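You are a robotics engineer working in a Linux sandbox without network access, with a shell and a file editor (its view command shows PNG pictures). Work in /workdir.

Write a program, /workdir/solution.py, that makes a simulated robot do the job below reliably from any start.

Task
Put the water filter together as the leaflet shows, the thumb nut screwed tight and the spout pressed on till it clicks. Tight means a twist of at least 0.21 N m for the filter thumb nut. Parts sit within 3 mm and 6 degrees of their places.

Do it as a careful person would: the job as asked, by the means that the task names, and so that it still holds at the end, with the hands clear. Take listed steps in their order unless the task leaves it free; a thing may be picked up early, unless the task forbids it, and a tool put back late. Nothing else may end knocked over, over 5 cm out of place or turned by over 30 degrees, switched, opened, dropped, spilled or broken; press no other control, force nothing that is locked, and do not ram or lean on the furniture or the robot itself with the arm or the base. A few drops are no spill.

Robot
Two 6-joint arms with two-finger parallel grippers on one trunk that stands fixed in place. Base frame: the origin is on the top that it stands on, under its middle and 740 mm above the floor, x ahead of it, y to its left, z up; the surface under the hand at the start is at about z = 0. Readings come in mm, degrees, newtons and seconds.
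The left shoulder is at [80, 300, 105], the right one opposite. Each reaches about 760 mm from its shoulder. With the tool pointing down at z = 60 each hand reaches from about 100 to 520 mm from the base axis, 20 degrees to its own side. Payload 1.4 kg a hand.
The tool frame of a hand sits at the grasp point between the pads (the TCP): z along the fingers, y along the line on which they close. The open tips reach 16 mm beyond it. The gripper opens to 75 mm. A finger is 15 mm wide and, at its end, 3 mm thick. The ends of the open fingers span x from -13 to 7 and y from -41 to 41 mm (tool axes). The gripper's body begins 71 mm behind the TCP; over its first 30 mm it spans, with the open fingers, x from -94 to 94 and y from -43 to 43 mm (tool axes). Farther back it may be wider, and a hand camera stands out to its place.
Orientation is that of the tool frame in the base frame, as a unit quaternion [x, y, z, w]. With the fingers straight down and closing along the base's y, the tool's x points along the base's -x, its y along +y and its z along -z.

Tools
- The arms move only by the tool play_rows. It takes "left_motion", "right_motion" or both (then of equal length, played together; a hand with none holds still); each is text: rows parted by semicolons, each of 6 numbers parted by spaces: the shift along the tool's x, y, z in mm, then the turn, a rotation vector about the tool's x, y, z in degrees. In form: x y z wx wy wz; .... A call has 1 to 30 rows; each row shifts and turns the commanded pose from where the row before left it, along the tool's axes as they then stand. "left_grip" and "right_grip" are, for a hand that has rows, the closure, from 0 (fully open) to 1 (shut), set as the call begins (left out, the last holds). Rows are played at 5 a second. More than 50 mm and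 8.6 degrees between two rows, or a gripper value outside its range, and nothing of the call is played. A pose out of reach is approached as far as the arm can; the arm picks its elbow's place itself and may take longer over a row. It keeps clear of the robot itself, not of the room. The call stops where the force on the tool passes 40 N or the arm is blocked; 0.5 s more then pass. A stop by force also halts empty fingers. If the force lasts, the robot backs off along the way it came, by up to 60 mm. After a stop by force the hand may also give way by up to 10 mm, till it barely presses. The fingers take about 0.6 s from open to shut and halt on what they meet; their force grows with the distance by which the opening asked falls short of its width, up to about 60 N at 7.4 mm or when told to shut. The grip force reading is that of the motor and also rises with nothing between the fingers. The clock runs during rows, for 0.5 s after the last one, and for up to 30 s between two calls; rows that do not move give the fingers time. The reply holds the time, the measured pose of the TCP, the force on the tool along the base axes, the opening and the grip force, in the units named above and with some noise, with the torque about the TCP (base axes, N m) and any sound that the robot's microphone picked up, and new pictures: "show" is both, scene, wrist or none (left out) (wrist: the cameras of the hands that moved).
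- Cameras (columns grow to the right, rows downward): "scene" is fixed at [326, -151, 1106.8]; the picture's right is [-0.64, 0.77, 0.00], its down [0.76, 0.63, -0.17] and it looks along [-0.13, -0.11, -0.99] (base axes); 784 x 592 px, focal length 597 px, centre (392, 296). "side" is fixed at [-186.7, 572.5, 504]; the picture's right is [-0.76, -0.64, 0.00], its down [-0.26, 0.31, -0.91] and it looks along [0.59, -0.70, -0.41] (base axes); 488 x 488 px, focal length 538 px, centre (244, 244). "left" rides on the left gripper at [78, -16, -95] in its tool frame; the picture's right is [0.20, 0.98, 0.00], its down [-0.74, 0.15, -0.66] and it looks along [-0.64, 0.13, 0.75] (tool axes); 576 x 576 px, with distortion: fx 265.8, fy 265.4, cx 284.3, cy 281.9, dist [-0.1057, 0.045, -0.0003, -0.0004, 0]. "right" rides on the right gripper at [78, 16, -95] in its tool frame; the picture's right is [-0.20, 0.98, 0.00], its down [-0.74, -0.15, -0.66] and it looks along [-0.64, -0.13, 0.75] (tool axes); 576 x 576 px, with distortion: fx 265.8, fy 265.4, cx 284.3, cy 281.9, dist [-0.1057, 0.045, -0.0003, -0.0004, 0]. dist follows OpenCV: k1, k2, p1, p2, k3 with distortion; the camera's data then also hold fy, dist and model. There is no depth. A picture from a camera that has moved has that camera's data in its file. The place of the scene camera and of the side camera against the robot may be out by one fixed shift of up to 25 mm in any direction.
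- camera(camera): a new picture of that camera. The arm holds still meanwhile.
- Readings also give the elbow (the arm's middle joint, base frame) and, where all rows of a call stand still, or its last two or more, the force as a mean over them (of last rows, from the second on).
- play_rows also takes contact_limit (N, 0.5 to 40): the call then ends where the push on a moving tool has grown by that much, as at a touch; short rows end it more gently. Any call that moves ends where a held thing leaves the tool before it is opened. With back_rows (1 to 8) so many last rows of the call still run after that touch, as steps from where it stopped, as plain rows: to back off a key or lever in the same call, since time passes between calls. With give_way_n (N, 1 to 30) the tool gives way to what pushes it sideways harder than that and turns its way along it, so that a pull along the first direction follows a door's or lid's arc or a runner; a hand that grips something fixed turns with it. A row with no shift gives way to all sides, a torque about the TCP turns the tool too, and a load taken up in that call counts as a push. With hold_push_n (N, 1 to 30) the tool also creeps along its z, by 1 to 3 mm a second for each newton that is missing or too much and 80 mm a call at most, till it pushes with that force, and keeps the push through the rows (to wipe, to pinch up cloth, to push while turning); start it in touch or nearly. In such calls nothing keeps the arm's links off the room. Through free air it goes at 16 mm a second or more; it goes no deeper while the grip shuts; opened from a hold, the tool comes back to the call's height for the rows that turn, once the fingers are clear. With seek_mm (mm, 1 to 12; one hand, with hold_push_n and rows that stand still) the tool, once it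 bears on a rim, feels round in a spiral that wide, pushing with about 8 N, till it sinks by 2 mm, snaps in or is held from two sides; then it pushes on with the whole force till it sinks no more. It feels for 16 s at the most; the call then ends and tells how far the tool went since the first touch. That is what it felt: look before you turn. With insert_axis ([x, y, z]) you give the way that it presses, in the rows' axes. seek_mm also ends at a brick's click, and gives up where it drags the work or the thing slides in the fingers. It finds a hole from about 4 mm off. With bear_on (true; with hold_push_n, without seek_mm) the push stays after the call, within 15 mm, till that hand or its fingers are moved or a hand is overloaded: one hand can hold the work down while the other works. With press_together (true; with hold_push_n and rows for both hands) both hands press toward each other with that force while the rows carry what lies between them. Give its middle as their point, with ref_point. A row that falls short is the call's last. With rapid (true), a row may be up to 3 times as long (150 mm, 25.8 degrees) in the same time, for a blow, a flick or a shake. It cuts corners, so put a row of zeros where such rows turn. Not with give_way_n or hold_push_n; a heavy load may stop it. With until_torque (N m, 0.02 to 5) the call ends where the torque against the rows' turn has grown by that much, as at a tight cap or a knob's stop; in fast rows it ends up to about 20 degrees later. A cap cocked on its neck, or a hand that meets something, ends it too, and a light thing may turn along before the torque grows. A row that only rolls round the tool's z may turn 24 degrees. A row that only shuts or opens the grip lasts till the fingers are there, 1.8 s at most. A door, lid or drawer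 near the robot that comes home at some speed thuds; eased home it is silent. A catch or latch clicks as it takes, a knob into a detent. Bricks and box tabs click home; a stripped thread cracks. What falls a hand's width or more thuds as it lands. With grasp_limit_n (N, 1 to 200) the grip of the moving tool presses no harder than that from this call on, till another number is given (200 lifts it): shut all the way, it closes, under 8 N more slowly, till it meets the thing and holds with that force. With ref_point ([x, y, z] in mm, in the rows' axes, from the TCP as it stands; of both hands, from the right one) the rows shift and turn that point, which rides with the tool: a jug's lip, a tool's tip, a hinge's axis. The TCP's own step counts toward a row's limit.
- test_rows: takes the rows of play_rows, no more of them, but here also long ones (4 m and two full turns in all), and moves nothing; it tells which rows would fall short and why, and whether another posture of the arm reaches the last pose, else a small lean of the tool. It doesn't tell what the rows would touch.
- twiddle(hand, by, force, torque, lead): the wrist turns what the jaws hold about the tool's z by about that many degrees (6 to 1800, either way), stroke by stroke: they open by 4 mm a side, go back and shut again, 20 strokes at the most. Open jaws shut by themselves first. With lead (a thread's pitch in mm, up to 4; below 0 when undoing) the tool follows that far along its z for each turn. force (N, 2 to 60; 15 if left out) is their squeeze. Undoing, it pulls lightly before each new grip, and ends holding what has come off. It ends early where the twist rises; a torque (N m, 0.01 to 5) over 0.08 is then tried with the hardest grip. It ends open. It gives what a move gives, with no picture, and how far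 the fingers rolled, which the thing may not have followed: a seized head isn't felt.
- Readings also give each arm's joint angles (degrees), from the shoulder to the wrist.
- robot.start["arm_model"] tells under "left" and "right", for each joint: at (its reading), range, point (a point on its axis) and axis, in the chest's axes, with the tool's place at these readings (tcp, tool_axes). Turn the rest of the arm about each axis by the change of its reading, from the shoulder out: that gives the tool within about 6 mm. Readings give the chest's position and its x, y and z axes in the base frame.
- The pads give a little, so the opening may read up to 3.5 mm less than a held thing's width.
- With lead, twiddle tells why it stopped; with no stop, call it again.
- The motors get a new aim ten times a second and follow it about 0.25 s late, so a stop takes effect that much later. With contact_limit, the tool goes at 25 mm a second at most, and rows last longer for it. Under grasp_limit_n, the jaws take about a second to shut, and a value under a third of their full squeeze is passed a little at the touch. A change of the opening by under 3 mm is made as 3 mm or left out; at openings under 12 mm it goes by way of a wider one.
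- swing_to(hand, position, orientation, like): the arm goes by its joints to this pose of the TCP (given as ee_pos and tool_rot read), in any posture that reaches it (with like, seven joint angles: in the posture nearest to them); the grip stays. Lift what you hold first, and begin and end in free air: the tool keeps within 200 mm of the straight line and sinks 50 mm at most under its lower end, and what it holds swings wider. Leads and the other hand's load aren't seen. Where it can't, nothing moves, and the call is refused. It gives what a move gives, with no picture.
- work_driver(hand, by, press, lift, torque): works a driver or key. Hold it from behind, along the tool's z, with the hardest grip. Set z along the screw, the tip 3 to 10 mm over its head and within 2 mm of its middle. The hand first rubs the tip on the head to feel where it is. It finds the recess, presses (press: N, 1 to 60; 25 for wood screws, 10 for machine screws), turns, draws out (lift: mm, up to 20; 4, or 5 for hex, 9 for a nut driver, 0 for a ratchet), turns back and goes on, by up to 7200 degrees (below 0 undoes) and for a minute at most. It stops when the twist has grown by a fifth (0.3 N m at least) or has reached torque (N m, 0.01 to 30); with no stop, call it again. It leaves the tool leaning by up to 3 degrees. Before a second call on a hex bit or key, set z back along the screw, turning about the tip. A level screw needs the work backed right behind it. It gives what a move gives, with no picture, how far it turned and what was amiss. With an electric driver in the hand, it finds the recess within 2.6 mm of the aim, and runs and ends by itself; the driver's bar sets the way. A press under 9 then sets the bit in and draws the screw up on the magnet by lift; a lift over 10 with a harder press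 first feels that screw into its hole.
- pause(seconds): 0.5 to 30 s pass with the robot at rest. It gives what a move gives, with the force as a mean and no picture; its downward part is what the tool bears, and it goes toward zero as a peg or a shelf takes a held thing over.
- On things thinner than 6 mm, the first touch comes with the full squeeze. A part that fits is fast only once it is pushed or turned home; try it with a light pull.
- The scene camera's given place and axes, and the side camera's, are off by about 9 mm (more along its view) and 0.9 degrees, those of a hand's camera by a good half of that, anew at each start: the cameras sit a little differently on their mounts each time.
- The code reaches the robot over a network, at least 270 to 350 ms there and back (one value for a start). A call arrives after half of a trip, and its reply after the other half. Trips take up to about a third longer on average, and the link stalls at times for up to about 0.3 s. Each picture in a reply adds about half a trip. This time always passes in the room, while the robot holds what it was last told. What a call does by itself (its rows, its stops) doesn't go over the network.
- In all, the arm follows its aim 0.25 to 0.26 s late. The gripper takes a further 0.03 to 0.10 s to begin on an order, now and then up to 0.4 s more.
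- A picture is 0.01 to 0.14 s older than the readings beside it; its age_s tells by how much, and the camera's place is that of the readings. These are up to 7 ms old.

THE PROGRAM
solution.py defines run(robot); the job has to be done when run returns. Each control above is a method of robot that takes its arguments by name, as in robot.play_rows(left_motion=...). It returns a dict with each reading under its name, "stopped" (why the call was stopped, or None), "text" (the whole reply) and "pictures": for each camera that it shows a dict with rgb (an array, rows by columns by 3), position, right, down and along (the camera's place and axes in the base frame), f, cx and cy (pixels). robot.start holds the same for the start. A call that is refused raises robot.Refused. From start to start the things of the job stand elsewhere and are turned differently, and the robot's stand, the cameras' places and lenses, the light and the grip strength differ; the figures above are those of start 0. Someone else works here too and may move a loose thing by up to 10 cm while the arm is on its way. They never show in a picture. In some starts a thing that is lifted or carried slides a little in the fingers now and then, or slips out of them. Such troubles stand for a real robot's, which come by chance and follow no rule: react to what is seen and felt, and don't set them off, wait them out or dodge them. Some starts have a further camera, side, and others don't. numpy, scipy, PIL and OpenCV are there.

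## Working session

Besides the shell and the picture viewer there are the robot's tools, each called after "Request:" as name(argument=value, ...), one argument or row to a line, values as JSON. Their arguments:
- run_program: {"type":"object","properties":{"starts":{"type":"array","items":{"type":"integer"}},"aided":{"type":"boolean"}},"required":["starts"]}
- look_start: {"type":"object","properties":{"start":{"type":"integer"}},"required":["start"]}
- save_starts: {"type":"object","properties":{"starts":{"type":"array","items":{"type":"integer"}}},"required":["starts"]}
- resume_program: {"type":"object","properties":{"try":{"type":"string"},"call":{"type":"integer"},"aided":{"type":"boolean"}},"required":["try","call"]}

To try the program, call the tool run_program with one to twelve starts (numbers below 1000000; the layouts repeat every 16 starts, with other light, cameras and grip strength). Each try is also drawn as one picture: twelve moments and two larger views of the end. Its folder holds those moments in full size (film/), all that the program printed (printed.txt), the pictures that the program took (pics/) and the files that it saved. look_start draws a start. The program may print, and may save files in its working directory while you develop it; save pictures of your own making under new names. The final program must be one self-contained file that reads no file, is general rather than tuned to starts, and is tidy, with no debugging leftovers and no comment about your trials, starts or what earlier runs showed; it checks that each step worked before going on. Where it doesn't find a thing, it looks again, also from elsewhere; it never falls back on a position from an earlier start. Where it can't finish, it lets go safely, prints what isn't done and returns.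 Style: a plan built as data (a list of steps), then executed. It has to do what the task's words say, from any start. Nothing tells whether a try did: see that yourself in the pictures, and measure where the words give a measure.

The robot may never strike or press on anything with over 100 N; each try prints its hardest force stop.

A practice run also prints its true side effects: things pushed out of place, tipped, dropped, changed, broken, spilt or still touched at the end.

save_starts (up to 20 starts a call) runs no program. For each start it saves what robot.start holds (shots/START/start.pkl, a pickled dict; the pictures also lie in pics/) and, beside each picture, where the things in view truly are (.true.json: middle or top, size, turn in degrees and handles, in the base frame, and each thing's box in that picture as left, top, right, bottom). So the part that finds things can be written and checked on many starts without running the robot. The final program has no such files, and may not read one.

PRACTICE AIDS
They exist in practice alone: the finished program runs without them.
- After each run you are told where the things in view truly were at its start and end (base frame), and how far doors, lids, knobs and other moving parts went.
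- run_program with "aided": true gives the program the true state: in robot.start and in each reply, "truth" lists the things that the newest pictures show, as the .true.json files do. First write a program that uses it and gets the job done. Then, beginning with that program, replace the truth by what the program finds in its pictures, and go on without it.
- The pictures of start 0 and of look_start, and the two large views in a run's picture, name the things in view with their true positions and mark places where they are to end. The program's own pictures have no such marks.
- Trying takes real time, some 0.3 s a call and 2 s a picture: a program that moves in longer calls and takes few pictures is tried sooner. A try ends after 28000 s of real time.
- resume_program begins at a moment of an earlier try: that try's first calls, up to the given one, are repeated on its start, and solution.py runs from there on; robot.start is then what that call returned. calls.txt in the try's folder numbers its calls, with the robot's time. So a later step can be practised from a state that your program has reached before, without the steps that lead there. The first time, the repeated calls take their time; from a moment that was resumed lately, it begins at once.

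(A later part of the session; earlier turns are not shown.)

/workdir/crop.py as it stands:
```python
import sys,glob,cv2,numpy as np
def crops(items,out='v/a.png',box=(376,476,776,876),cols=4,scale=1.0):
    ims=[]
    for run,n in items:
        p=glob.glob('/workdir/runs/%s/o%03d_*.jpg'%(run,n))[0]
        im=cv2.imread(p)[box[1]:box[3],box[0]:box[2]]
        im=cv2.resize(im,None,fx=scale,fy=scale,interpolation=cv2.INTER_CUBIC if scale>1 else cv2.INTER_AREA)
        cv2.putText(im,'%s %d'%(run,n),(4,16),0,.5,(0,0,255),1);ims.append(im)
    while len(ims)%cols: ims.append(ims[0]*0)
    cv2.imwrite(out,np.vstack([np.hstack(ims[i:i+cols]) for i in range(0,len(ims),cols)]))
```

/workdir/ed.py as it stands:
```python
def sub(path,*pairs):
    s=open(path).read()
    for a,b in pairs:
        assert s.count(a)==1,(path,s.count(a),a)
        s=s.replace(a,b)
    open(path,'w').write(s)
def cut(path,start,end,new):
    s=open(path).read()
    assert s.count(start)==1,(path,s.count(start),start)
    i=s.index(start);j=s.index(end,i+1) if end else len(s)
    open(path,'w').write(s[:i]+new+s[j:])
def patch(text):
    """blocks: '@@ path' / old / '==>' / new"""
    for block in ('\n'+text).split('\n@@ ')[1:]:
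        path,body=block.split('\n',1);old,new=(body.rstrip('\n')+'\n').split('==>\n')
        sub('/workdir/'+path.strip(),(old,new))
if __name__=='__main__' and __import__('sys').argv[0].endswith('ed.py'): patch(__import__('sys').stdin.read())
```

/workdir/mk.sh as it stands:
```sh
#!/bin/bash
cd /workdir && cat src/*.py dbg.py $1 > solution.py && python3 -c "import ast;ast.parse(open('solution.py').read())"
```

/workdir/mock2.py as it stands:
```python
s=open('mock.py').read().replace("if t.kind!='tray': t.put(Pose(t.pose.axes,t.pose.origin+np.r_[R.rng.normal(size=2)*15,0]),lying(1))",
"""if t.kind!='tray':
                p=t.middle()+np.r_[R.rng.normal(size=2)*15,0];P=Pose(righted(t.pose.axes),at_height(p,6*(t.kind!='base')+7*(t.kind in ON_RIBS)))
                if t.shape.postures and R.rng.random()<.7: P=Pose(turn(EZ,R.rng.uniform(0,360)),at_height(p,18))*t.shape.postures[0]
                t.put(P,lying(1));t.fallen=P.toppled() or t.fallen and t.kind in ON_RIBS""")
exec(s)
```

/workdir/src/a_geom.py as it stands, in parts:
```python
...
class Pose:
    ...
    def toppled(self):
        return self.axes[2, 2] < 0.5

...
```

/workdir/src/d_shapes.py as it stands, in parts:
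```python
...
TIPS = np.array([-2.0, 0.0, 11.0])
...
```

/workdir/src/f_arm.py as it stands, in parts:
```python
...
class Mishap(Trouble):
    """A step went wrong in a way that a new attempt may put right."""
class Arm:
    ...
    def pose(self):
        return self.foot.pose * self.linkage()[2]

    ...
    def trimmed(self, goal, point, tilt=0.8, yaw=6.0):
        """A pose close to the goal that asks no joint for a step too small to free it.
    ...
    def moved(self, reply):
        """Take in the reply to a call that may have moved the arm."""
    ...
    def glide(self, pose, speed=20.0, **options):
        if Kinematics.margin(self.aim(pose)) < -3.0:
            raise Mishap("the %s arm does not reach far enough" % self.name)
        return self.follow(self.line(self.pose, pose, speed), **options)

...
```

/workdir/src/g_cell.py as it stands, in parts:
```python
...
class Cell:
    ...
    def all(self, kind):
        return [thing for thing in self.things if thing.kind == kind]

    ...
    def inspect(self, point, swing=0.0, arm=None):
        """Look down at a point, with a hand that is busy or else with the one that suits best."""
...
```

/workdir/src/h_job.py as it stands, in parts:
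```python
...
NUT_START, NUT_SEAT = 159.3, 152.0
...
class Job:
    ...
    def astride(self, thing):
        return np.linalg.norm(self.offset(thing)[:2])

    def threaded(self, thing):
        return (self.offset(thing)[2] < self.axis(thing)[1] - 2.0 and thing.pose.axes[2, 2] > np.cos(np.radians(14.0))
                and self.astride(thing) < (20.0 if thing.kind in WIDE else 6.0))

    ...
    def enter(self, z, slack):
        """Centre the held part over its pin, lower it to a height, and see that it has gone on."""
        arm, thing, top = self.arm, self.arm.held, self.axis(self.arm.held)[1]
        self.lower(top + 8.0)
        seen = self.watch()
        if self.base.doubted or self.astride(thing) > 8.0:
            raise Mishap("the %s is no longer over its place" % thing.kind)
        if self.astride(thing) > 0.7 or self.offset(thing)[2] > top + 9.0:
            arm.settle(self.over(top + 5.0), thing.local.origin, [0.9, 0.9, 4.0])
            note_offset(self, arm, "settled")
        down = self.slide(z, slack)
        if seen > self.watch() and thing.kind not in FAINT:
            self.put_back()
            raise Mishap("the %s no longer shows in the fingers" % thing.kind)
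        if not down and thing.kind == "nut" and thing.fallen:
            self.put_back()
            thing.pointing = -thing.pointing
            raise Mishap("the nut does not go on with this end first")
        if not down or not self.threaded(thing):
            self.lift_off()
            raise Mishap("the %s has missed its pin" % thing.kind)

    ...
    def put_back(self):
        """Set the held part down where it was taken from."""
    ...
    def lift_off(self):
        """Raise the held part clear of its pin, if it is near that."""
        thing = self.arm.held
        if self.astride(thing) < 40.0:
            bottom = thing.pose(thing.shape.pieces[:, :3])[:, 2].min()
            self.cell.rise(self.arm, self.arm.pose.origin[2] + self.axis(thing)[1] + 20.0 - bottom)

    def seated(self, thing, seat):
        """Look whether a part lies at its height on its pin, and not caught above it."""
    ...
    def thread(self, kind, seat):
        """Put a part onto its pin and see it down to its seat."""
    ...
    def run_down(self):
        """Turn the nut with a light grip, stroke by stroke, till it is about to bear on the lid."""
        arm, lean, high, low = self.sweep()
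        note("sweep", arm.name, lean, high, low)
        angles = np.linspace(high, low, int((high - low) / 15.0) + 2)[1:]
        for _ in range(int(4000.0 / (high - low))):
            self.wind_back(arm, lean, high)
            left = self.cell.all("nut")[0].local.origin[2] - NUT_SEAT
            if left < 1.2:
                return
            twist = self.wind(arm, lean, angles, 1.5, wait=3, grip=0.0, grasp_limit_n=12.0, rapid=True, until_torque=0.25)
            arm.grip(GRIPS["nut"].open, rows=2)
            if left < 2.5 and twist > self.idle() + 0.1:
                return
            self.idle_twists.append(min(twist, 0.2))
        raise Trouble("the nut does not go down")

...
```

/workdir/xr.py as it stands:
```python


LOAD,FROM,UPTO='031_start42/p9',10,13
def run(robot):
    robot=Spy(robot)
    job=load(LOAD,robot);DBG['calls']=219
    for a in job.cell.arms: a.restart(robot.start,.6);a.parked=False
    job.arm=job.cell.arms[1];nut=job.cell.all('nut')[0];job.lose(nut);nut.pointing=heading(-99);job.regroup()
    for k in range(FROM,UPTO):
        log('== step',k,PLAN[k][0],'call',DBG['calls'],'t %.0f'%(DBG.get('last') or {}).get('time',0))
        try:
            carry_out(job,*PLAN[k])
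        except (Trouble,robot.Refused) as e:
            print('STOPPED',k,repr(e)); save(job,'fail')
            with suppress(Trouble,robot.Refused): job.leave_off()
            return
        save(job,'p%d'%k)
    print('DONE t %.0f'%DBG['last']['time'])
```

View /workdir/v/a.png

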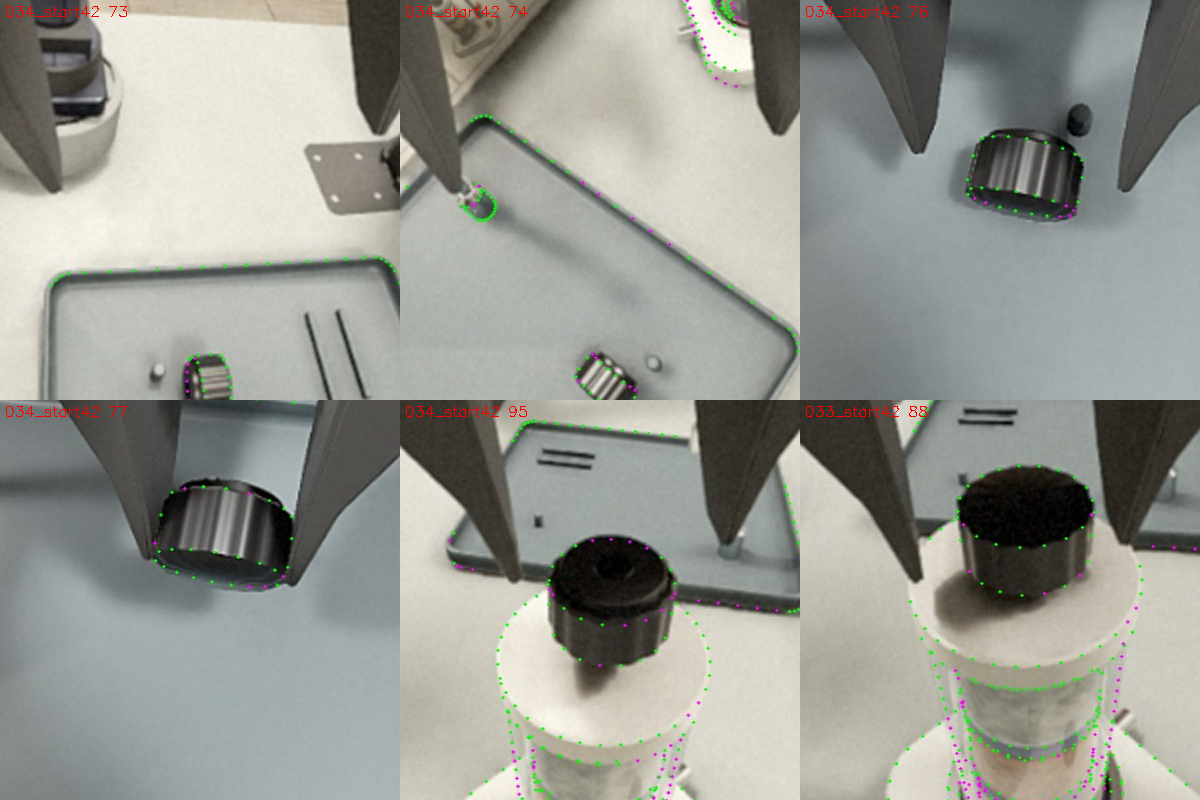

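```bash
cd /workdir && python3 ed.py <<'EOF'
@@ src/h_job.py
        if not down and thing.kind == "nut" and thing.fallen:
            self.put_back()
            thing.pointing = -thing.pointing
            raise Mishap("the nut does not go on with this end first")
        if not down or not self.threaded(thing):
            self.lift_off()
            raise Mishap("the %s has missed its pin" % thing.kind)
==>
        if down and self.threaded(thing):
            return
        if thing.kind == "nut" and thing.fallen:
            self.put_back()
            thing.pointing = -thing.pointing
            raise Mishap("the nut does not go on with this end first")
        self.lift_off()
        raise Mishap("the %s has missed its pin" % thing.kind)
@@ src/h_job.py
            slack = 4.0 if kind in ("sleeve", "lid", "nut", "spout") else 6.0
==>
            slack = SLACKS.get(kind, 6.0)
@@ src/h_job.py
TWIST = 0.31
==>
SLACKS = {"sleeve": 4.0, "lid": 4.0, "nut": 3.4, "spout": 4.0}
TWIST = 0.31
@@ src/h_job.py
        """Turn the nut with a light grip, stroke by stroke, till it is about to bear on the lid."""
==>
        """Turn the nut with a light grip, stroke by stroke, till it is about to bear on the lid."""
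        nut = self.cell.all("nut")[0]
        if nut.parent is not self.base or not nut.found and not self.seated(nut, nut.local.origin[2]):
            self.thread("nut", NUT_START)
@@ src/h_job.py
            left = self.cell.all("nut")[0].local.origin[2] - NUT_SEAT
==>
            left = nut.local.origin[2] - NUT_SEAT
EOF
grep -n "fitted" src/*.py
```

```text
src/h_job.py:65:        self.fitted, self.idle_twists, self.shunned = [], [], []
src/h_job.py:69:        loose = [thing for thing in self.cell.all(kind) if thing not in self.fitted]
src/h_job.py:190:        """Take a part so that it can be fitted; where no hand can do that, first lay it elsewhere."""
src/h_job.py:293:                raise Mishap("the %s cannot be fitted as it is held" % thing.kind)
src/h_job.py:364:        self.fitted = [other for other in self.fitted if other is not thing]
src/h_job.py:445:        self.fitted.append(thing)
```

```bash
cd /workdir && python3 ed.py <<'EOF'
@@ src/h_job.py
        if nut.parent is not self.base or not nut.found and not self.seated(nut, nut.local.origin[2]):
            self.thread("nut", NUT_START)
==>
        if nut.parent is not self.base:
            self.thread("nut", NUT_START)
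        elif not nut.found and not self.seated(nut, nut.local.origin[2]):
            raise Mishap("the nut is not where it was on the rod")
EOF
./mk.sh xr.py && OMP_NUM_THREADS=1 python3 mock2.py 031_start35/p0 1 0.05 3 4 5 6 2>&1 | grep -v "stopped (" | tail -12
```

```text
fit the carbon cartridge: the carbon cartridge does not show where it was
fit the carbon cartridge: the carbon cartridge does not show where it was
fit the second strainer disc: the fingers did not get the disc
set the thumb nut on the rod: the fingers did not get the nut
3 DONE 474 13s
fit the sleeve: the sleeve does not show where it was
run the thumb nut down: the nut has left the fingers
4 DONE 375 7s
fit the sleeve: the sleeve is no longer over its place
run the thumb nut down: the nut has left the fingers
5 DONE 401 9s
6 DONE 389 8s
```

Request:
resume_program(
  try="031_start42",
  call=219,
)

```text
start 42: the program ran to its end; ended at 1257 s after 222 calls; force stops 0; side effects: none; picture: runs/035_start42/film.png
truly, at the start (base frame, mm): filter base middle [277.0, -211.0, 82.0], turned -43.0 degrees; seal ring middle [195.0, 160.0, 15.0], turned -93.0 degrees; strainer disc middle [210.0, -422.0, 17.0], turned -90.0 degrees; carbon cartridge middle [330.0, -490.0, 21.0], turned -90.0 degrees; strainer disc middle [210.0, -490.0, 17.0], turned -90.0 degrees; resin cartridge middle [330.0, -558.0, 21.0], turned -90.0 degrees; strainer disc middle [210.0, -558.0, 17.0], turned -90.0 degrees; mineral cartridge middle [330.0, -422.0, 21.0], turned -90.0 degrees; filter sleeve middle [355.0, 152.0, 64.0], turned -93.0 degrees; filter lid middle [267.0, 101.0, 14.0], turned -93.0 degrees; filter thumb nut middle [190.0, 50.0, 16.0], turned -93.0 degrees; filter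 spout middle [327.0, 38.0, 66.0], turned 177.0 degrees; cartridge tray middle [280.0, -490.0, 9.0], turned -90.0 degrees; housing tray middle [267.0, 101.0, 10.0], turned -93.0 degrees; small washing tub middle [265.0, -730.0, 45.0], turned -90.0 degrees; small yellow t-shirt middle [276.0, -738.0, 36.0], its own corners (two of the hem, then the upper outer ends) [[251.0, -786.0, 5.0], [259.0, -718.0, 5.0], [244.0, -654.0, 5.0], [317.0, -783.0, 5.0]], the middle of its top edge [294.0, -678.0, 40.0], 19% lying open
truly, at the end (base frame, mm): filter base middle [277.0, -211.0, 82.0], turned -43.0 degrees; seal ring middle [262.0, -197.0, 24.0], turned -135.0 degrees; carbon cartridge middle [262.0, -197.0, 44.0], turned -24.0 degrees; resin cartridge middle [261.0, -197.0, 81.0], turned -18.0 degrees; strainer disc middle [262.0, -197.0, 99.0], turned 0.0 degrees; mineral cartridge middle [261.0, -197.0, 118.0], turned -42.0 degrees; filter sleeve middle [261.0, -197.0, 84.0], turned -123.0 degrees; filter lid middle [261.0, -197.0, 144.0], turned -128.0 degrees; filter thumb nut middle [195.0, 64.0, 21.0], turned -8.0 degrees; filter spout middle [326.0, 38.0, 66.0], turned 177.0 degrees; cartridge tray middle [281.0, -489.0, 9.0], turned -90.0 degrees; small washing tub middle [265.0, -730.0, 45.0], turned -90.0 degrees; small yellow t-shirt middle [276.0, -738.0, 36.0], its own corners (two of the hem, then the upper outer ends) [[251.0, -786.0, 5.0], [259.0, -718.0, 5.0], [244.0, -654.0, 5.0], [317.0, -783.0, 5.0]], the middle of its top edge [294.0, -678.0, 40.0], 19% lying open; housing tray middle [267.0, 101.0, 10.0], turned -93.0 degrees
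set the thumb nut on the rod: the nut does not go on with this end first
set the thumb nut on the rod: the nut has turned in the fingers
set the thumb nut on the rod: the nut has turned in the fingers
set the thumb nut on the rod: the nut has turned in the fingers
set the thumb nut on the rod: the fingers did not get the nut
set the thumb nut on the rod: the base does not show under the nut
set the thumb nut on the rod: the base does not show under the nut
set the thumb nut on the rod: the base does not show under the nut
STOPPED 10 Trouble('it went wrong 8 times')
```

```bash
cd /workdir && awk '/does not go on/{s=1} s' runs/035_start42/log.txt | grep -v "look" | cut -c1-160 | head -50; awk '/does not go on/{s=1} s' runs/035_start42/log.txt | grep "look" | sed 's/jump \[.*\]//' | head -12;  tail -24 runs/035_start42/log.txt | sed 's/jump \[.*\]//'
```

```text
set the thumb nut on the rod: the nut does not go on with this end first
   spotted nut 0.80 [204.   57.1  22.9] -102
   choose nut [  0.4  -5.3  -2.    3.8  -4.6 -16.6  -5.4 -19.1 -28.3 -35.9 -11.2 -17.6   3.   -8.2 -33.4  -4.1]
   at [  2.1  -1.9   1.3  -0.9   0.7 -16.1]
   gap 34.4
   slid? True 0.59 -> 0.70 [ 3.5 -0.2 -2.  -0.  11.8 -0. ]
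   in hand [ 2.2  0.2  0.4 -0.7  1.9 -1.7] [16.6 54.8]
   slid? True 0.67 -> 0.79 [ 2.9 -0.2 -1.3 -0.  11.4 -0. ]
set the thumb nut on the rod: the nut has turned in the fingers
   spotted nut 0.80 [202.1  54.2  22.4] -118
   choose nut [  0.9  -5.1  -1.5   4.   -5.5 -16.6  -3.6 -18.9 -28.1 -34.   -9.5 -16.4   3.   -9.7 -33.4 -14.1]
   at [  1.7  -2.3   0.8  -1.    0.5 -15.6]
   gap 34.4
   slid? True 0.63 -> 0.59 [ 0.9  0.  -0.8 -0.1  3.2 -0.5]
   in hand [ 1.7  0.3 -0.  -0.8  1.8 -1.7] [17.3 54.6]
   slid? True 0.59 -> 0.79 [ 3.5 -0.2 -0.5  0.  15.4  0. ]
set the thumb nut on the rod: the nut has turned in the fingers
   spotted nut 0.81 [199.7  51.9  22.3] 102
   choose nut [  1.5  -5.   -1.1   4.   -5.9 -16.6  -5.3 -18.7 -27.8 -32.9  -8.1 -16.9   3.  -11.3 -33.4  -3.6]
   at [  1.8  -2.1   0.   -1.1   1.3 -13.6]
   gap 33.8
   slid? True 0.63 -> 0.79 [ 1.9 -0.2  0.2 -0.1 10.6 -0.1]
set the thumb nut on the rod: the nut has turned in the fingers
   spotted nut 0.78 [196.6  51.7  22.3] -140
   choose nut [  3.1  -5.    0.4   4.   -4.5 -16.5  -4.5 -18.6 -28.4 -36.3 -10.7 -19.3   3.  -11.4 -33.3  -6.4]
   at [  1.4  -2.8   0.1  -0.7   0.7 -16.4]
   gap 34.6
set the thumb nut on the rod: the fingers did not get the nut
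   spotted nut 0.77 [196.3  51.8  22.3] 102
   choose nut [  3.9  -5.    0.9   4.   -4.1 -16.5  -4.2 -18.6 -28.  -36.2 -10.  -19.5   3.  -10.3 -33.4  -6.9]
   at [-0.   0.7  0.9  0.1  1.2 -6. ]
   gap 30.8
   in hand [ 0.1  0.6 -0.8 -1.7 -0.2 -1.1] [12.2 56. ]
set the thumb nut on the rod: the base does not show under the nut
set the thumb nut on the rod: the base does not show under the nut
set the thumb nut on the rod: the base does not show under the nut
STOPPED 10 Trouble('it went wrong 8 times')
saved fail at call 434
   look 88 c280 r  tr9 sp9
   look 89 c282 r  tr10 nu8
   look 90 c286 r  ba7 tr9 nu8 sp8
   look 91 c290 l  ba7 tr10 li8 mi7 re10 nu8 ca9 sl6 sp7
   look 92 c292 l  ba8 tr9 LI6 mi6 re10 di10 nu10 sl6 sp9
   look 93 c298 l  ba7 tr8 nu6 sp9
   look 94 c301 l  ba9 tr9 RI4 nu7
   look 95 c310 r  tr8 sp8
   look 96 c312 r  tr10 nu8
   look 97 c316 r  ba7 tr9 li10 nu6 CA3 sp8
   look 98 c320 l  ba7 tr10 li9 mi8 re10 nu9 sl6 sp8
   look 99 c322 l  ba8 tr9 LI7 MI7 re10 di10 nu9 sl6 sp9
   choose nut [  3.9  -5.    0.9   4.   -4.1 -16.5  -4.2 -18.6 -28.  -36.2 -10.  -19.5   3.  -10.3 -33.4  -6.9]
   look 116 c401 l  tr9 nu9 sl7 sp8
   look 117 c403 l  tr9 di10 nu10 sp9
   at [-0.   0.7  0.9  0.1  1.2 -6. ]
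   gap 30.8
   look 118 c407 l  tr9 nu8 sp8
   in hand [ 0.1  0.6 -0.8 -1.7 -0.2 -1.1] [12.2 56. ]
   look 119 c410 l  tr8 RI5 nu8
   look 120 c412 l  tr9 RI6 nu8
   look 121 c414 l  tr8 RI5 nu8
   look 122 c416 l  tr9 RI5 nu8
set the thumb nut on the rod: the base does not show under the nut
   look 123 c419 l  tr8 RI5 nu8
   look 124 c421 l  tr9 RI5 nu8
   look 125 c423 l  tr9 RI5 nu8
   look 126 c425 l  tr8 RI4 nu8
set the thumb nut on the rod: the base does not show under the nut
   look 127 c428 l  tr8 RI4 nu9
   look 128 c430 l  tr9 RI5 nu8
   look 129 c432 l  tr9 RI5 nu8
   look 130 c434 l  tr8 RI5 nu9
set the thumb nut on the rod: the base does not show under the nut
STOPPED 10 Trouble('it went wrong 8 times')
saved fail at call 434
```

```bash
cd /workdir && python3 -c "
from crop import *
crops([('035_start42',119),('035_start42',94),('035_start42',78)],box=(0,0,1152,1152),cols=3,scale=.42)"
```

```text
(no output)
```

View /workdir/v/a.png

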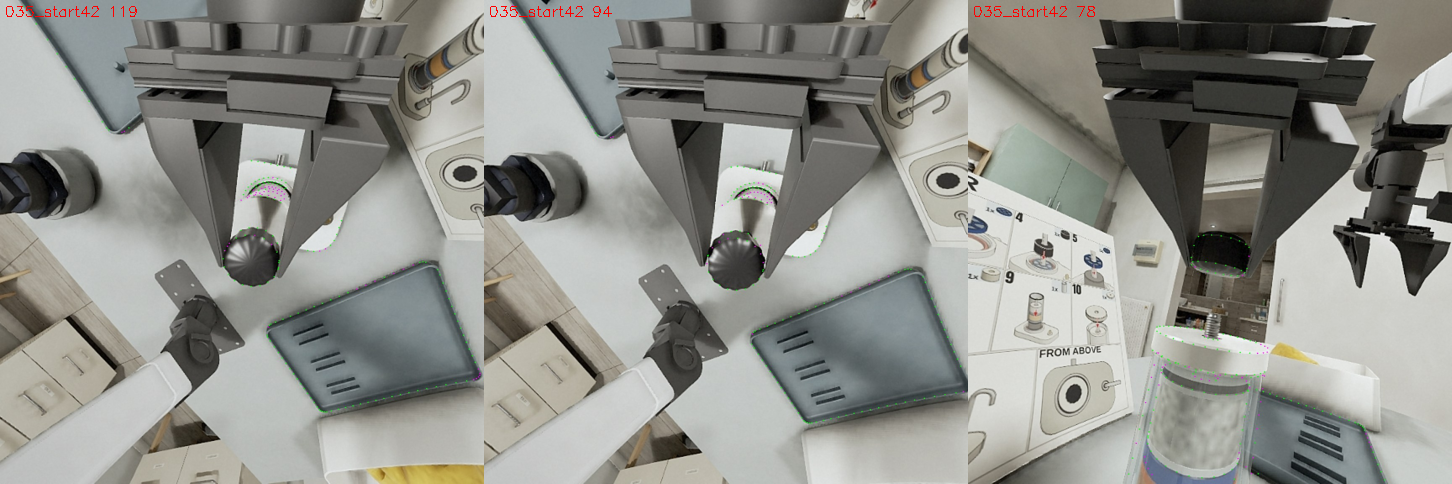

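```bash
cd /workdir && python3 ed.py <<'EOF'
@@ src/h_job.py
        """Bring the held part over its pin, following the base if that has been moved."""
        cell, arm, thing = self.cell, self.arm, self.arm.held
==>
        """Bring the held part over its pin, following the base if that has been moved; if the hand hides it, look from aside."""
        cell, arm, thing, checked = self.cell, self.arm, self.arm.held, False
@@ src/h_job.py
            if self.base.found and self.astride(thing) < 12.0:
                return
==>
            if (self.base.found or checked and not self.base.doubted) and self.astride(thing) < 12.0:
                return
            if not self.base.found and not self.base.doubted:
                checked = cell.inspect(self.base.pose([20.0, 0.0, 40.0]), 0.0, arm) and self.base.found
@@ src/h_job.py
        arm.settle(goal, TIPS, 1.7)
==>
        arm.settle(goal, TIPS, 1.7, 0.8 if thing.pose.toppled() else 6.0)
@@ src/f_arm.py
    def settle(self, goal, point, within):
==>
    def settle(self, goal, point, within, yaw=6.0):
@@ src/f_arm.py
            self.glide(self.trimmed(goal, point), 8.0, free=8.0)
==>
            self.glide(self.trimmed(goal, point, yaw=yaw), 8.0, free=8.0)
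EOF
./mk.sh xr.py && OMP_NUM_THREADS=1 python3 mock2.py 031_start35/p0 1 0.05 3 4 2>&1 | grep -v "stopped (" | tail -4
```

```text
3 DONE 439 8s
fit the sleeve: the sleeve does not show where it was
run the thumb nut down: the nut has left the fingers
4 DONE 375 6s
```

Request:
resume_program(
  try="031_start42",
  call=219,
)

```text
start 42: the program ran to its end; ended at 1200 s after 223 calls; force stops 0; side effects: none; picture: runs/036_start42/film.png
truly, at the start (base frame, mm): filter base middle [277.0, -211.0, 82.0], turned -43.0 degrees; seal ring middle [195.0, 160.0, 15.0], turned -93.0 degrees; strainer disc middle [210.0, -422.0, 17.0], turned -90.0 degrees; carbon cartridge middle [330.0, -490.0, 21.0], turned -90.0 degrees; strainer disc middle [210.0, -490.0, 17.0], turned -90.0 degrees; resin cartridge middle [330.0, -558.0, 21.0], turned -90.0 degrees; strainer disc middle [210.0, -558.0, 17.0], turned -90.0 degrees; mineral cartridge middle [330.0, -422.0, 21.0], turned -90.0 degrees; filter sleeve middle [355.0, 152.0, 64.0], turned -93.0 degrees; filter lid middle [267.0, 101.0, 14.0], turned -93.0 degrees; filter thumb nut middle [190.0, 50.0, 16.0], turned -93.0 degrees; filter spout middle [327.0, 38.0, 66.0], turned 177.0 degrees; cartridge tray middle [280.0, -490.0, 9.0], turned -90.0 degrees; housing tray middle [267.0, 101.0, 10.0], turned -93.0 degrees; small washing tub middle [265.0, -730.0, 45.0], turned -90.0 degrees; small yellow t-shirt middle [276.0, -738.0, 36.0], its own corners (two of the hem, then the upper outer ends) [[251.0, -786.0, 5.0], [259.0, -718.0, 5.0], [244.0, -654.0, 5.0], [317.0, -783.0, 5.0]], the middle of its top edge [294.0, -678.0, 40.0], 19% lying open
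truly, at the end (base frame, mm): filter base middle [277.0, -211.0, 82.0], turned -43.0 degrees; seal ring middle [262.0, -197.0, 24.0], turned -136.0 degrees; strainer disc middle [262.0, -197.0, 26.0], turned -2.0 degrees; carbon cartridge middle [262.0, -197.0, 44.0], turned -24.0 degrees; strainer disc middle [262.0, -198.0, 62.0], turned -18.0 degrees; resin cartridge middle [261.0, -197.0, 81.0], turned -18.0 degrees; strainer disc middle [262.0, -197.0, 99.0], turned 0.0 degrees; mineral cartridge middle [261.0, -197.0, 118.0], turned -42.0 degrees; filter sleeve middle [261.0, -197.0, 84.0], turned -125.0 degrees; filter lid middle [261.0, -196.0, 144.0], turned -130.0 degrees; filter thumb nut middle [262.0, -197.0, 162.0], turned 30.0 degrees; filter spout middle [327.0, 38.0, 66.0], turned 177.0 degrees; filter leaflet middle [530.0, -145.0, 133.0], turned -88.0 degrees; cartridge tray middle [281.0, -489.0, 9.0], turned -90.0 degrees; housing tray middle [268.0, 101.0, 10.0], turned -93.0 degrees
set the thumb nut on the rod: the nut has turned in the fingers
set the thumb nut on the rod: the nut does not go on with this end first
DONE t 1200
```

```bash
cd /workdir && awk '/== step 11/{exit} 1' runs/036_start42/log.txt | grep -v "look\| to 16[0-9]\.[0-9][0-9]" | cut -c1-130; tail -8 runs/036_start42/log.txt | cut -c1-100
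```

```text
== step 10 set the thumb nut on the rod call 222 t 588
   spotted nut 0.84 [204.9  82.3  22.7] -99
   choose nut [  7.2  -8.7   7.   -9.8   6.   -4.3   5.  -19.4  -9.2   6.6  -8.8   5.7  -8.   -6.2 -13.2 -36.2]
   spotted nut 0.37 [199.1  82.1  23.7] 97
   at [ 1.5 -4.4  2.7 -2.  -0.6 -0.3]
   gap 30.1
   slid? False 0.38 -> 0.50 [ 2.9  0.  -6.9 -0.  10.  -0. ]
   in hand [2.8 0.1 2.5 0.2 1.3 0.8] [  2.2 -56.3]
   to 172.0 c249 [ -0.2   0.5 169. ] sd [1.1 0.5 0.8] tilt [ 0.3 -0.4] F [-6.5  0.3 -4.8]
   to settled c251 [ -0.5  -0.6 169.2] sd [0.9 0.4 0.5] tilt [-0.8  0.1] F [-2.1 -0.2 -1.3]
   to 157.3 c252 [  4.2  -0.4 162.8] sd [0.9 0.5 0.6] tilt [-1.8  0.2] F [3.3 0.2 2.5]
   slid? True 0.55 -> 0.69 [ 1.4 -0.1 -4.5  0.1 -7.3 -0.1]
set the thumb nut on the rod: the nut has turned in the fingers
   spotted nut 0.80 [204.2  82.3  22.4] -101
   choose nut [  3.8 -13.3   7.   -7.    6.   -4.7   5.  -18.8  -4.5   6.6  -3.4   5.7  -9.9  -5.9 -11.7 -36.2]
   at [-0.2 -0.2  1.3  0.5  1.2  0.4]
   gap 31.1
   in hand [ 0.1  0.1  0.9 -1.3 -0.1 -0.1] [  1.2 -57. ]
   to 172.0 c284 [ -1.4  -2.7 172. ] sd [0.8 0.5 0.5] tilt [-0.2  0.2] F [2.9 0.2 2.2]
   to settled c288 [ -0.7  -0.8 169.5] sd [0.7 0.5 0.4] tilt [-0.2 -0.9] F [-1.4  0.4 -0.6]
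   to 157.3 c289 [  1.3  -1.4 162.2] sd [0.7 0.5 0.6] tilt [ 0.5 -0.3] F [-4.5  0.6  1.3]
   to 157.3 c292 [  3.6  -0.1 161.5] sd [0.7 0.4 0.5] tilt [-1.4  0. ] F [ 2.4 -0.1  2. ]
   to 157.3 c295 [  3.9   0.4 161.9] sd [0.7 0.3 0.6] tilt [-1.6  0.9] F [ 3.1 -0.9  2.9]
   to 157.3 c298 [  1.   -0.2 161.6] sd [0.7 0.3 0.5] tilt [ 0.4 -0.3] F [2.9 0.  1.8]
   to 157.3 c301 [  2.4   0.5 161.4] sd [0.7 0.4 0.4] tilt [-0.1 -0. ] F [4.3 0.5 1.7]
   to 157.3 c304 [ -0.6  -1.3 161.7] sd [0.7 0.4 0.4] tilt [ 0.6 -0. ] F [-1.9  0.1  0.4]
   to 157.3 c307 [  5.2   0.1 161.1] sd [0.7 0.4 0.5] tilt [ 0.9 -0.2] F [-3.1 -0.1  0.8]
   to 157.3 c310 [ -0.3  -0.4 161.5] sd [0.7 0.4 0.4] tilt [1.7 0.2] F [ 4.6 -0.5  2. ]
set the thumb nut on the rod: the nut does not go on with this end first
   spotted nut 0.80 [203.   61.7  22.5] -104
   choose nut [ -2.7  -5.4  -3.6   3.7  -4.7 -16.1  -8.  -19.2 -27.3 -33.9  -6.9 -20.    2.9  -3.3 -32.4  -8.9]
   at [-0.8  0.4 -0.7 -0.4  0.4 -0.3]
   gap 31.1
   in hand [-0.6 -0.  -0.3 -0.3  0.9  0.4] [-1.1 57.3]
   to 172.0 c346 [ -1.7  -0.1 171.8] sd [0.6 0.7 0.8] tilt [-0.1 -0.1] F [4.8 1.4 2.4]
   to settled c350 [ -0.5   0.1 169.4] sd [0.5 0.6 0.7] tilt [ 0.9 -0.4] F [4.1 1.6 0.9]
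   to 157.3 c351 [ -0.7  -0.5 159.8] sd [0.5 0.6 0.8] tilt [-0.2  0.2] F [6.2 2.7 4.4]
   seat True 0.93 [  0.1   0.2 160. ]
saved p10 at call 355
   wind 4 T 0.15 F [ 1.9  1.7 11. ] gap 31.0 off [ -0.1  -0.2 163.8]
   wind -20 T 0.24 F [-0.7 -2.1  7.9] gap 31.0 off [ -0.5  -0.3 163.4]
   wind -32 T 0.24 F [-1.9 -2.7  7.5] gap 31.0 off [ -0.3  -0.6 163.2]
   wind -44 T 0.32 F [-2.4 -2.1  5.8] gap 31.0 off [ -0.2  -0.7 163.3]
   wind -56 T 0.37 F [-1.8 -2.6  7.4] gap 31.0 off [ -0.6  -0.8 163.1]
   wind -55 T 0.17 F [ 1.4  0.6 -4.2] gap 31.0 off [  0.5   0.7 165.4]
saved p12 at call 442
DONE t 1200
```

```bash
cd /workdir && for f in $(grep -l "left the tool\|slipped out" runs/*/log.txt); do echo $f; grep -B2 -A3 "  ! .*left the tool" $f | sed 's/jump \[[^]]*\]//' | cut -c1-110; done 2>/dev/null | head -60; for f in runs/029*/log.txt runs/03[13]*/log.txt; do grep -H "slid?" $f | awk '{if ($6>$4+0.1 && $6>0.62) print}' | cut -c6-100; done
```

```text
runs/029_start13/log.txt
   at [-0.9  0.2  0.6 -0.6 -1.6  0.8]
   gap 42.6
  ! 155 play_rows ['stopped in row 6 (right hand): the held thing left the tool; the commanded pose is now the
fit the mineral cartridge: the right arm was stopped (stopped in row 6 (right hand): the held thing left the t
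   look 51 c159 r  tr10 ba8 re8 mi8 ri6 di9 di8 di10 ca6
   choose mineral cartridge right [-17.3 -17.3 -17.3 -17.3   8.    7.5   7.    6.5]
runs/029_start15/log.txt
   at [ 0.7  0.3  1.4  0.1 -0.2 -0.1]
   gap 6.8
  ! 405 play_rows ['stopped in row 5 (left hand): the held thing left the tool; the commanded pose is now the 
set the spout on its nipple: the left arm was stopped (stopped in row 5 (left hand): the held thing left the t
   look 114 c409 l  tr8 ba8 re8 mi8 di8 di8 di8 ca6 nu7 ri6 li10 SL5 SP4
   look 115 c412 l  tr10 SP4
runs/031_start32/log.txt
   at [ 0.1  0.3  2.1 -0.5 -0.9 -1.1]
   gap 42.2
  ! 118 play_rows ['stopped in row 5 (right hand): the held thing left the tool; the commanded pose is now the
fit the resin cartridge: the right arm was stopped (stopped in row 5 (right hand): the held thing left the too
   spotted resin cartridge 0.90 [ 387.9 -610.3    6. ] -0
   look 37 c123 r  tr9 mi10 di10
runs/031_start40/log.txt
   look 9 c36 r  tr8 ri10 li9 nu9
   in hand [-0.7  0.3 -1.4  1.8 -0.1 -0.8] [-0.2 -0.9]
  ! 37 play_rows ['stopped in row 6 (right hand): the held thing left the tool; the commanded pose is now the 
fit the seal ring: the right arm was stopped (stopped in row 6 (right hand): the held thing left the tool; the
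   spotted ring 0.81 [252.7 142.8   6.5] -0
   look 10 c42 r  tr10 li10 nu7 sl7 sp8
runs/031_start42/log.txt
   at [-0.1 -0.6  1.1  1.3  0.6 -3.4]
   gap 31.1
  ! 219 play_rows ['stopped in row 5 (right hand): the held thing left the tool; the commanded pose is now the
set the thumb nut on the rod: the right arm was stopped (stopped in row 5 (right hand): the held thing left th
   spotted nut 0.82 [205.   82.1  22.5] -99
   look 74 c224 r  tr8 sp8
029_start11/log.txt:   slid? True 0.57 -> 0.80 [-1.1 -0.2  1.7 -0.1  0.5  0.2]
029_start11/log.txt:   slid? True 0.48 -> 0.79 [ 1.3 -0.   0.2  0.   0.9  0. ]
029_start13/log.txt:   slid? True 0.54 -> 0.72 [-1.5 -0.2  2.9 -0.6  1.1  0.5]
029_start13/log.txt:   slid? True 0.66 -> 0.79 [ 0.7  0.  -3.2 -0.3  4.2  0.2]
029_start13/log.txt:   slid? True 0.70 -> 0.82 [ 0.4  0.1 -1.8 -0.4  1.7  0.5]
029_start4/log.txt:   slid? True 0.48 -> 0.66 [-3.3  0.2 -7.7  0.4 -4.9 -0.4]
029_start4/log.txt:   slid? True 0.68 -> 0.79 [ 0.1  0.1 -0.3 -0.7  0.4 -0.1]
029_start6/log.txt:   slid? True 0.57 -> 0.76 [-6.1 -0.   6.2  0.2  0.5 -0.1]
029_start6/log.txt:   slid? True 0.63 -> 0.77 [-0.5  0.  -8.8 -0.4  4.7  0.3]
031_start32/log.txt:   slid? True 0.44 -> 0.65 [ 0.4 -0.1  0.4 -0.4  0.7  0.4]
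031_start33/log.txt:   slid? True 0.67 -> 0.81 [0.  0.2 0.1 1.8 0.6 0.1]
031_start33/log.txt:   slid? True 0.57 -> 0.81 [-2.  -0.4  3.7  0.3 -1.6  0. ]
031_start39/log.txt:   slid? True 0.58 -> 0.71 [-3.6 -0.   8.   3.3  1.1  0.2]
031_start41/log.txt:   slid? True 0.40 -> 0.76 [ 1.2  0.1  6.  -0.6 -1.9  0.1]
031_start41/log.txt:   slid? True 0.66 -> 0.78 [ 0.2 -0.1  0.3 -0.1  0.8  0. ]
031_start43/log.txt:   slid? True 0.65 -> 0.77 [-1.   0.1  1.1  0.   2.7 -0.1]
033_start106/log.txt:   slid? True 0.62 -> 0.81 [-0.5 -0.2  2.3  0.2  1.   0. ]
033_start106/log.txt:   slid? True 0.47 -> 0.64 [ 3.1 -0.1 -2.9 -0.1  0.5  0. ]
033_start119/log.txt:   slid? True 0.59 -> 0.90 [ 4.4  0.5 -6.9 -0.3  3.1  0.1]
033_start20/log.txt:   slid? True 0.58 -> 0.76 [-0.  -0.1  0.4 -2.4  0.1  0.1]
033_start20/log.txt:   slid? True 0.44 -> 0.70 [ 0.1 -0.2  1.8 -0.2  0.1  0.3]
033_start20/log.txt:   slid? True 0.69 -> 0.79 [-0.1 -0.  -0.1 -0.1  0.5  0.9]
033_start38/log.txt:   slid? True 0.47 -> 0.95 [ 2.1  0.6 -5.6  3.7  1.9 -0. ]
033_start38/log.txt:   slid? True 0.68 -> 0.85 [-1.5 -0.2  2.3  0.2 -1.2 -0.1]
033_start38/log.txt:   slid? True 0.61 -> 0.85 [ 0.5 -0.5 -1.1  0.   0.7 -0.8]
033_start42/log.txt:   slid? True 0.54 -> 0.69 [ 0.8 -0.1 -2.6 -0.7  2.5  0.6]
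033_start44/log.txt:   slid? True 0.65 -> 0.76 [ 0.1  0.2 -0.4 -0.8 -0.  -1.2]
033_start47/log.txt:   slid? True 0.59 -> 0.71 [-4.8  0.3  9.9 -0.7 -2.4  0.2]
033_start50/log.txt:   slid? True 0.50 -> 0.78 [-0.2 -1.3  9.3  0.6 -3.2 -0.7]
```

```bash
cd /workdir && sed -i "s/^SLIPS=.*/SLIPS={'ring':(60,14,0),'disc':(42,3,0),'carbon cartridge':(70,10,12),'sleeve':(42,0,3),'lid':(42,3,0),'nut':(42,2,0),'spout':(42,2,0)}/" xs.py && ./mk.sh xs.py && cp -r src old/src_ctx9b
```

```text
(no output)
```

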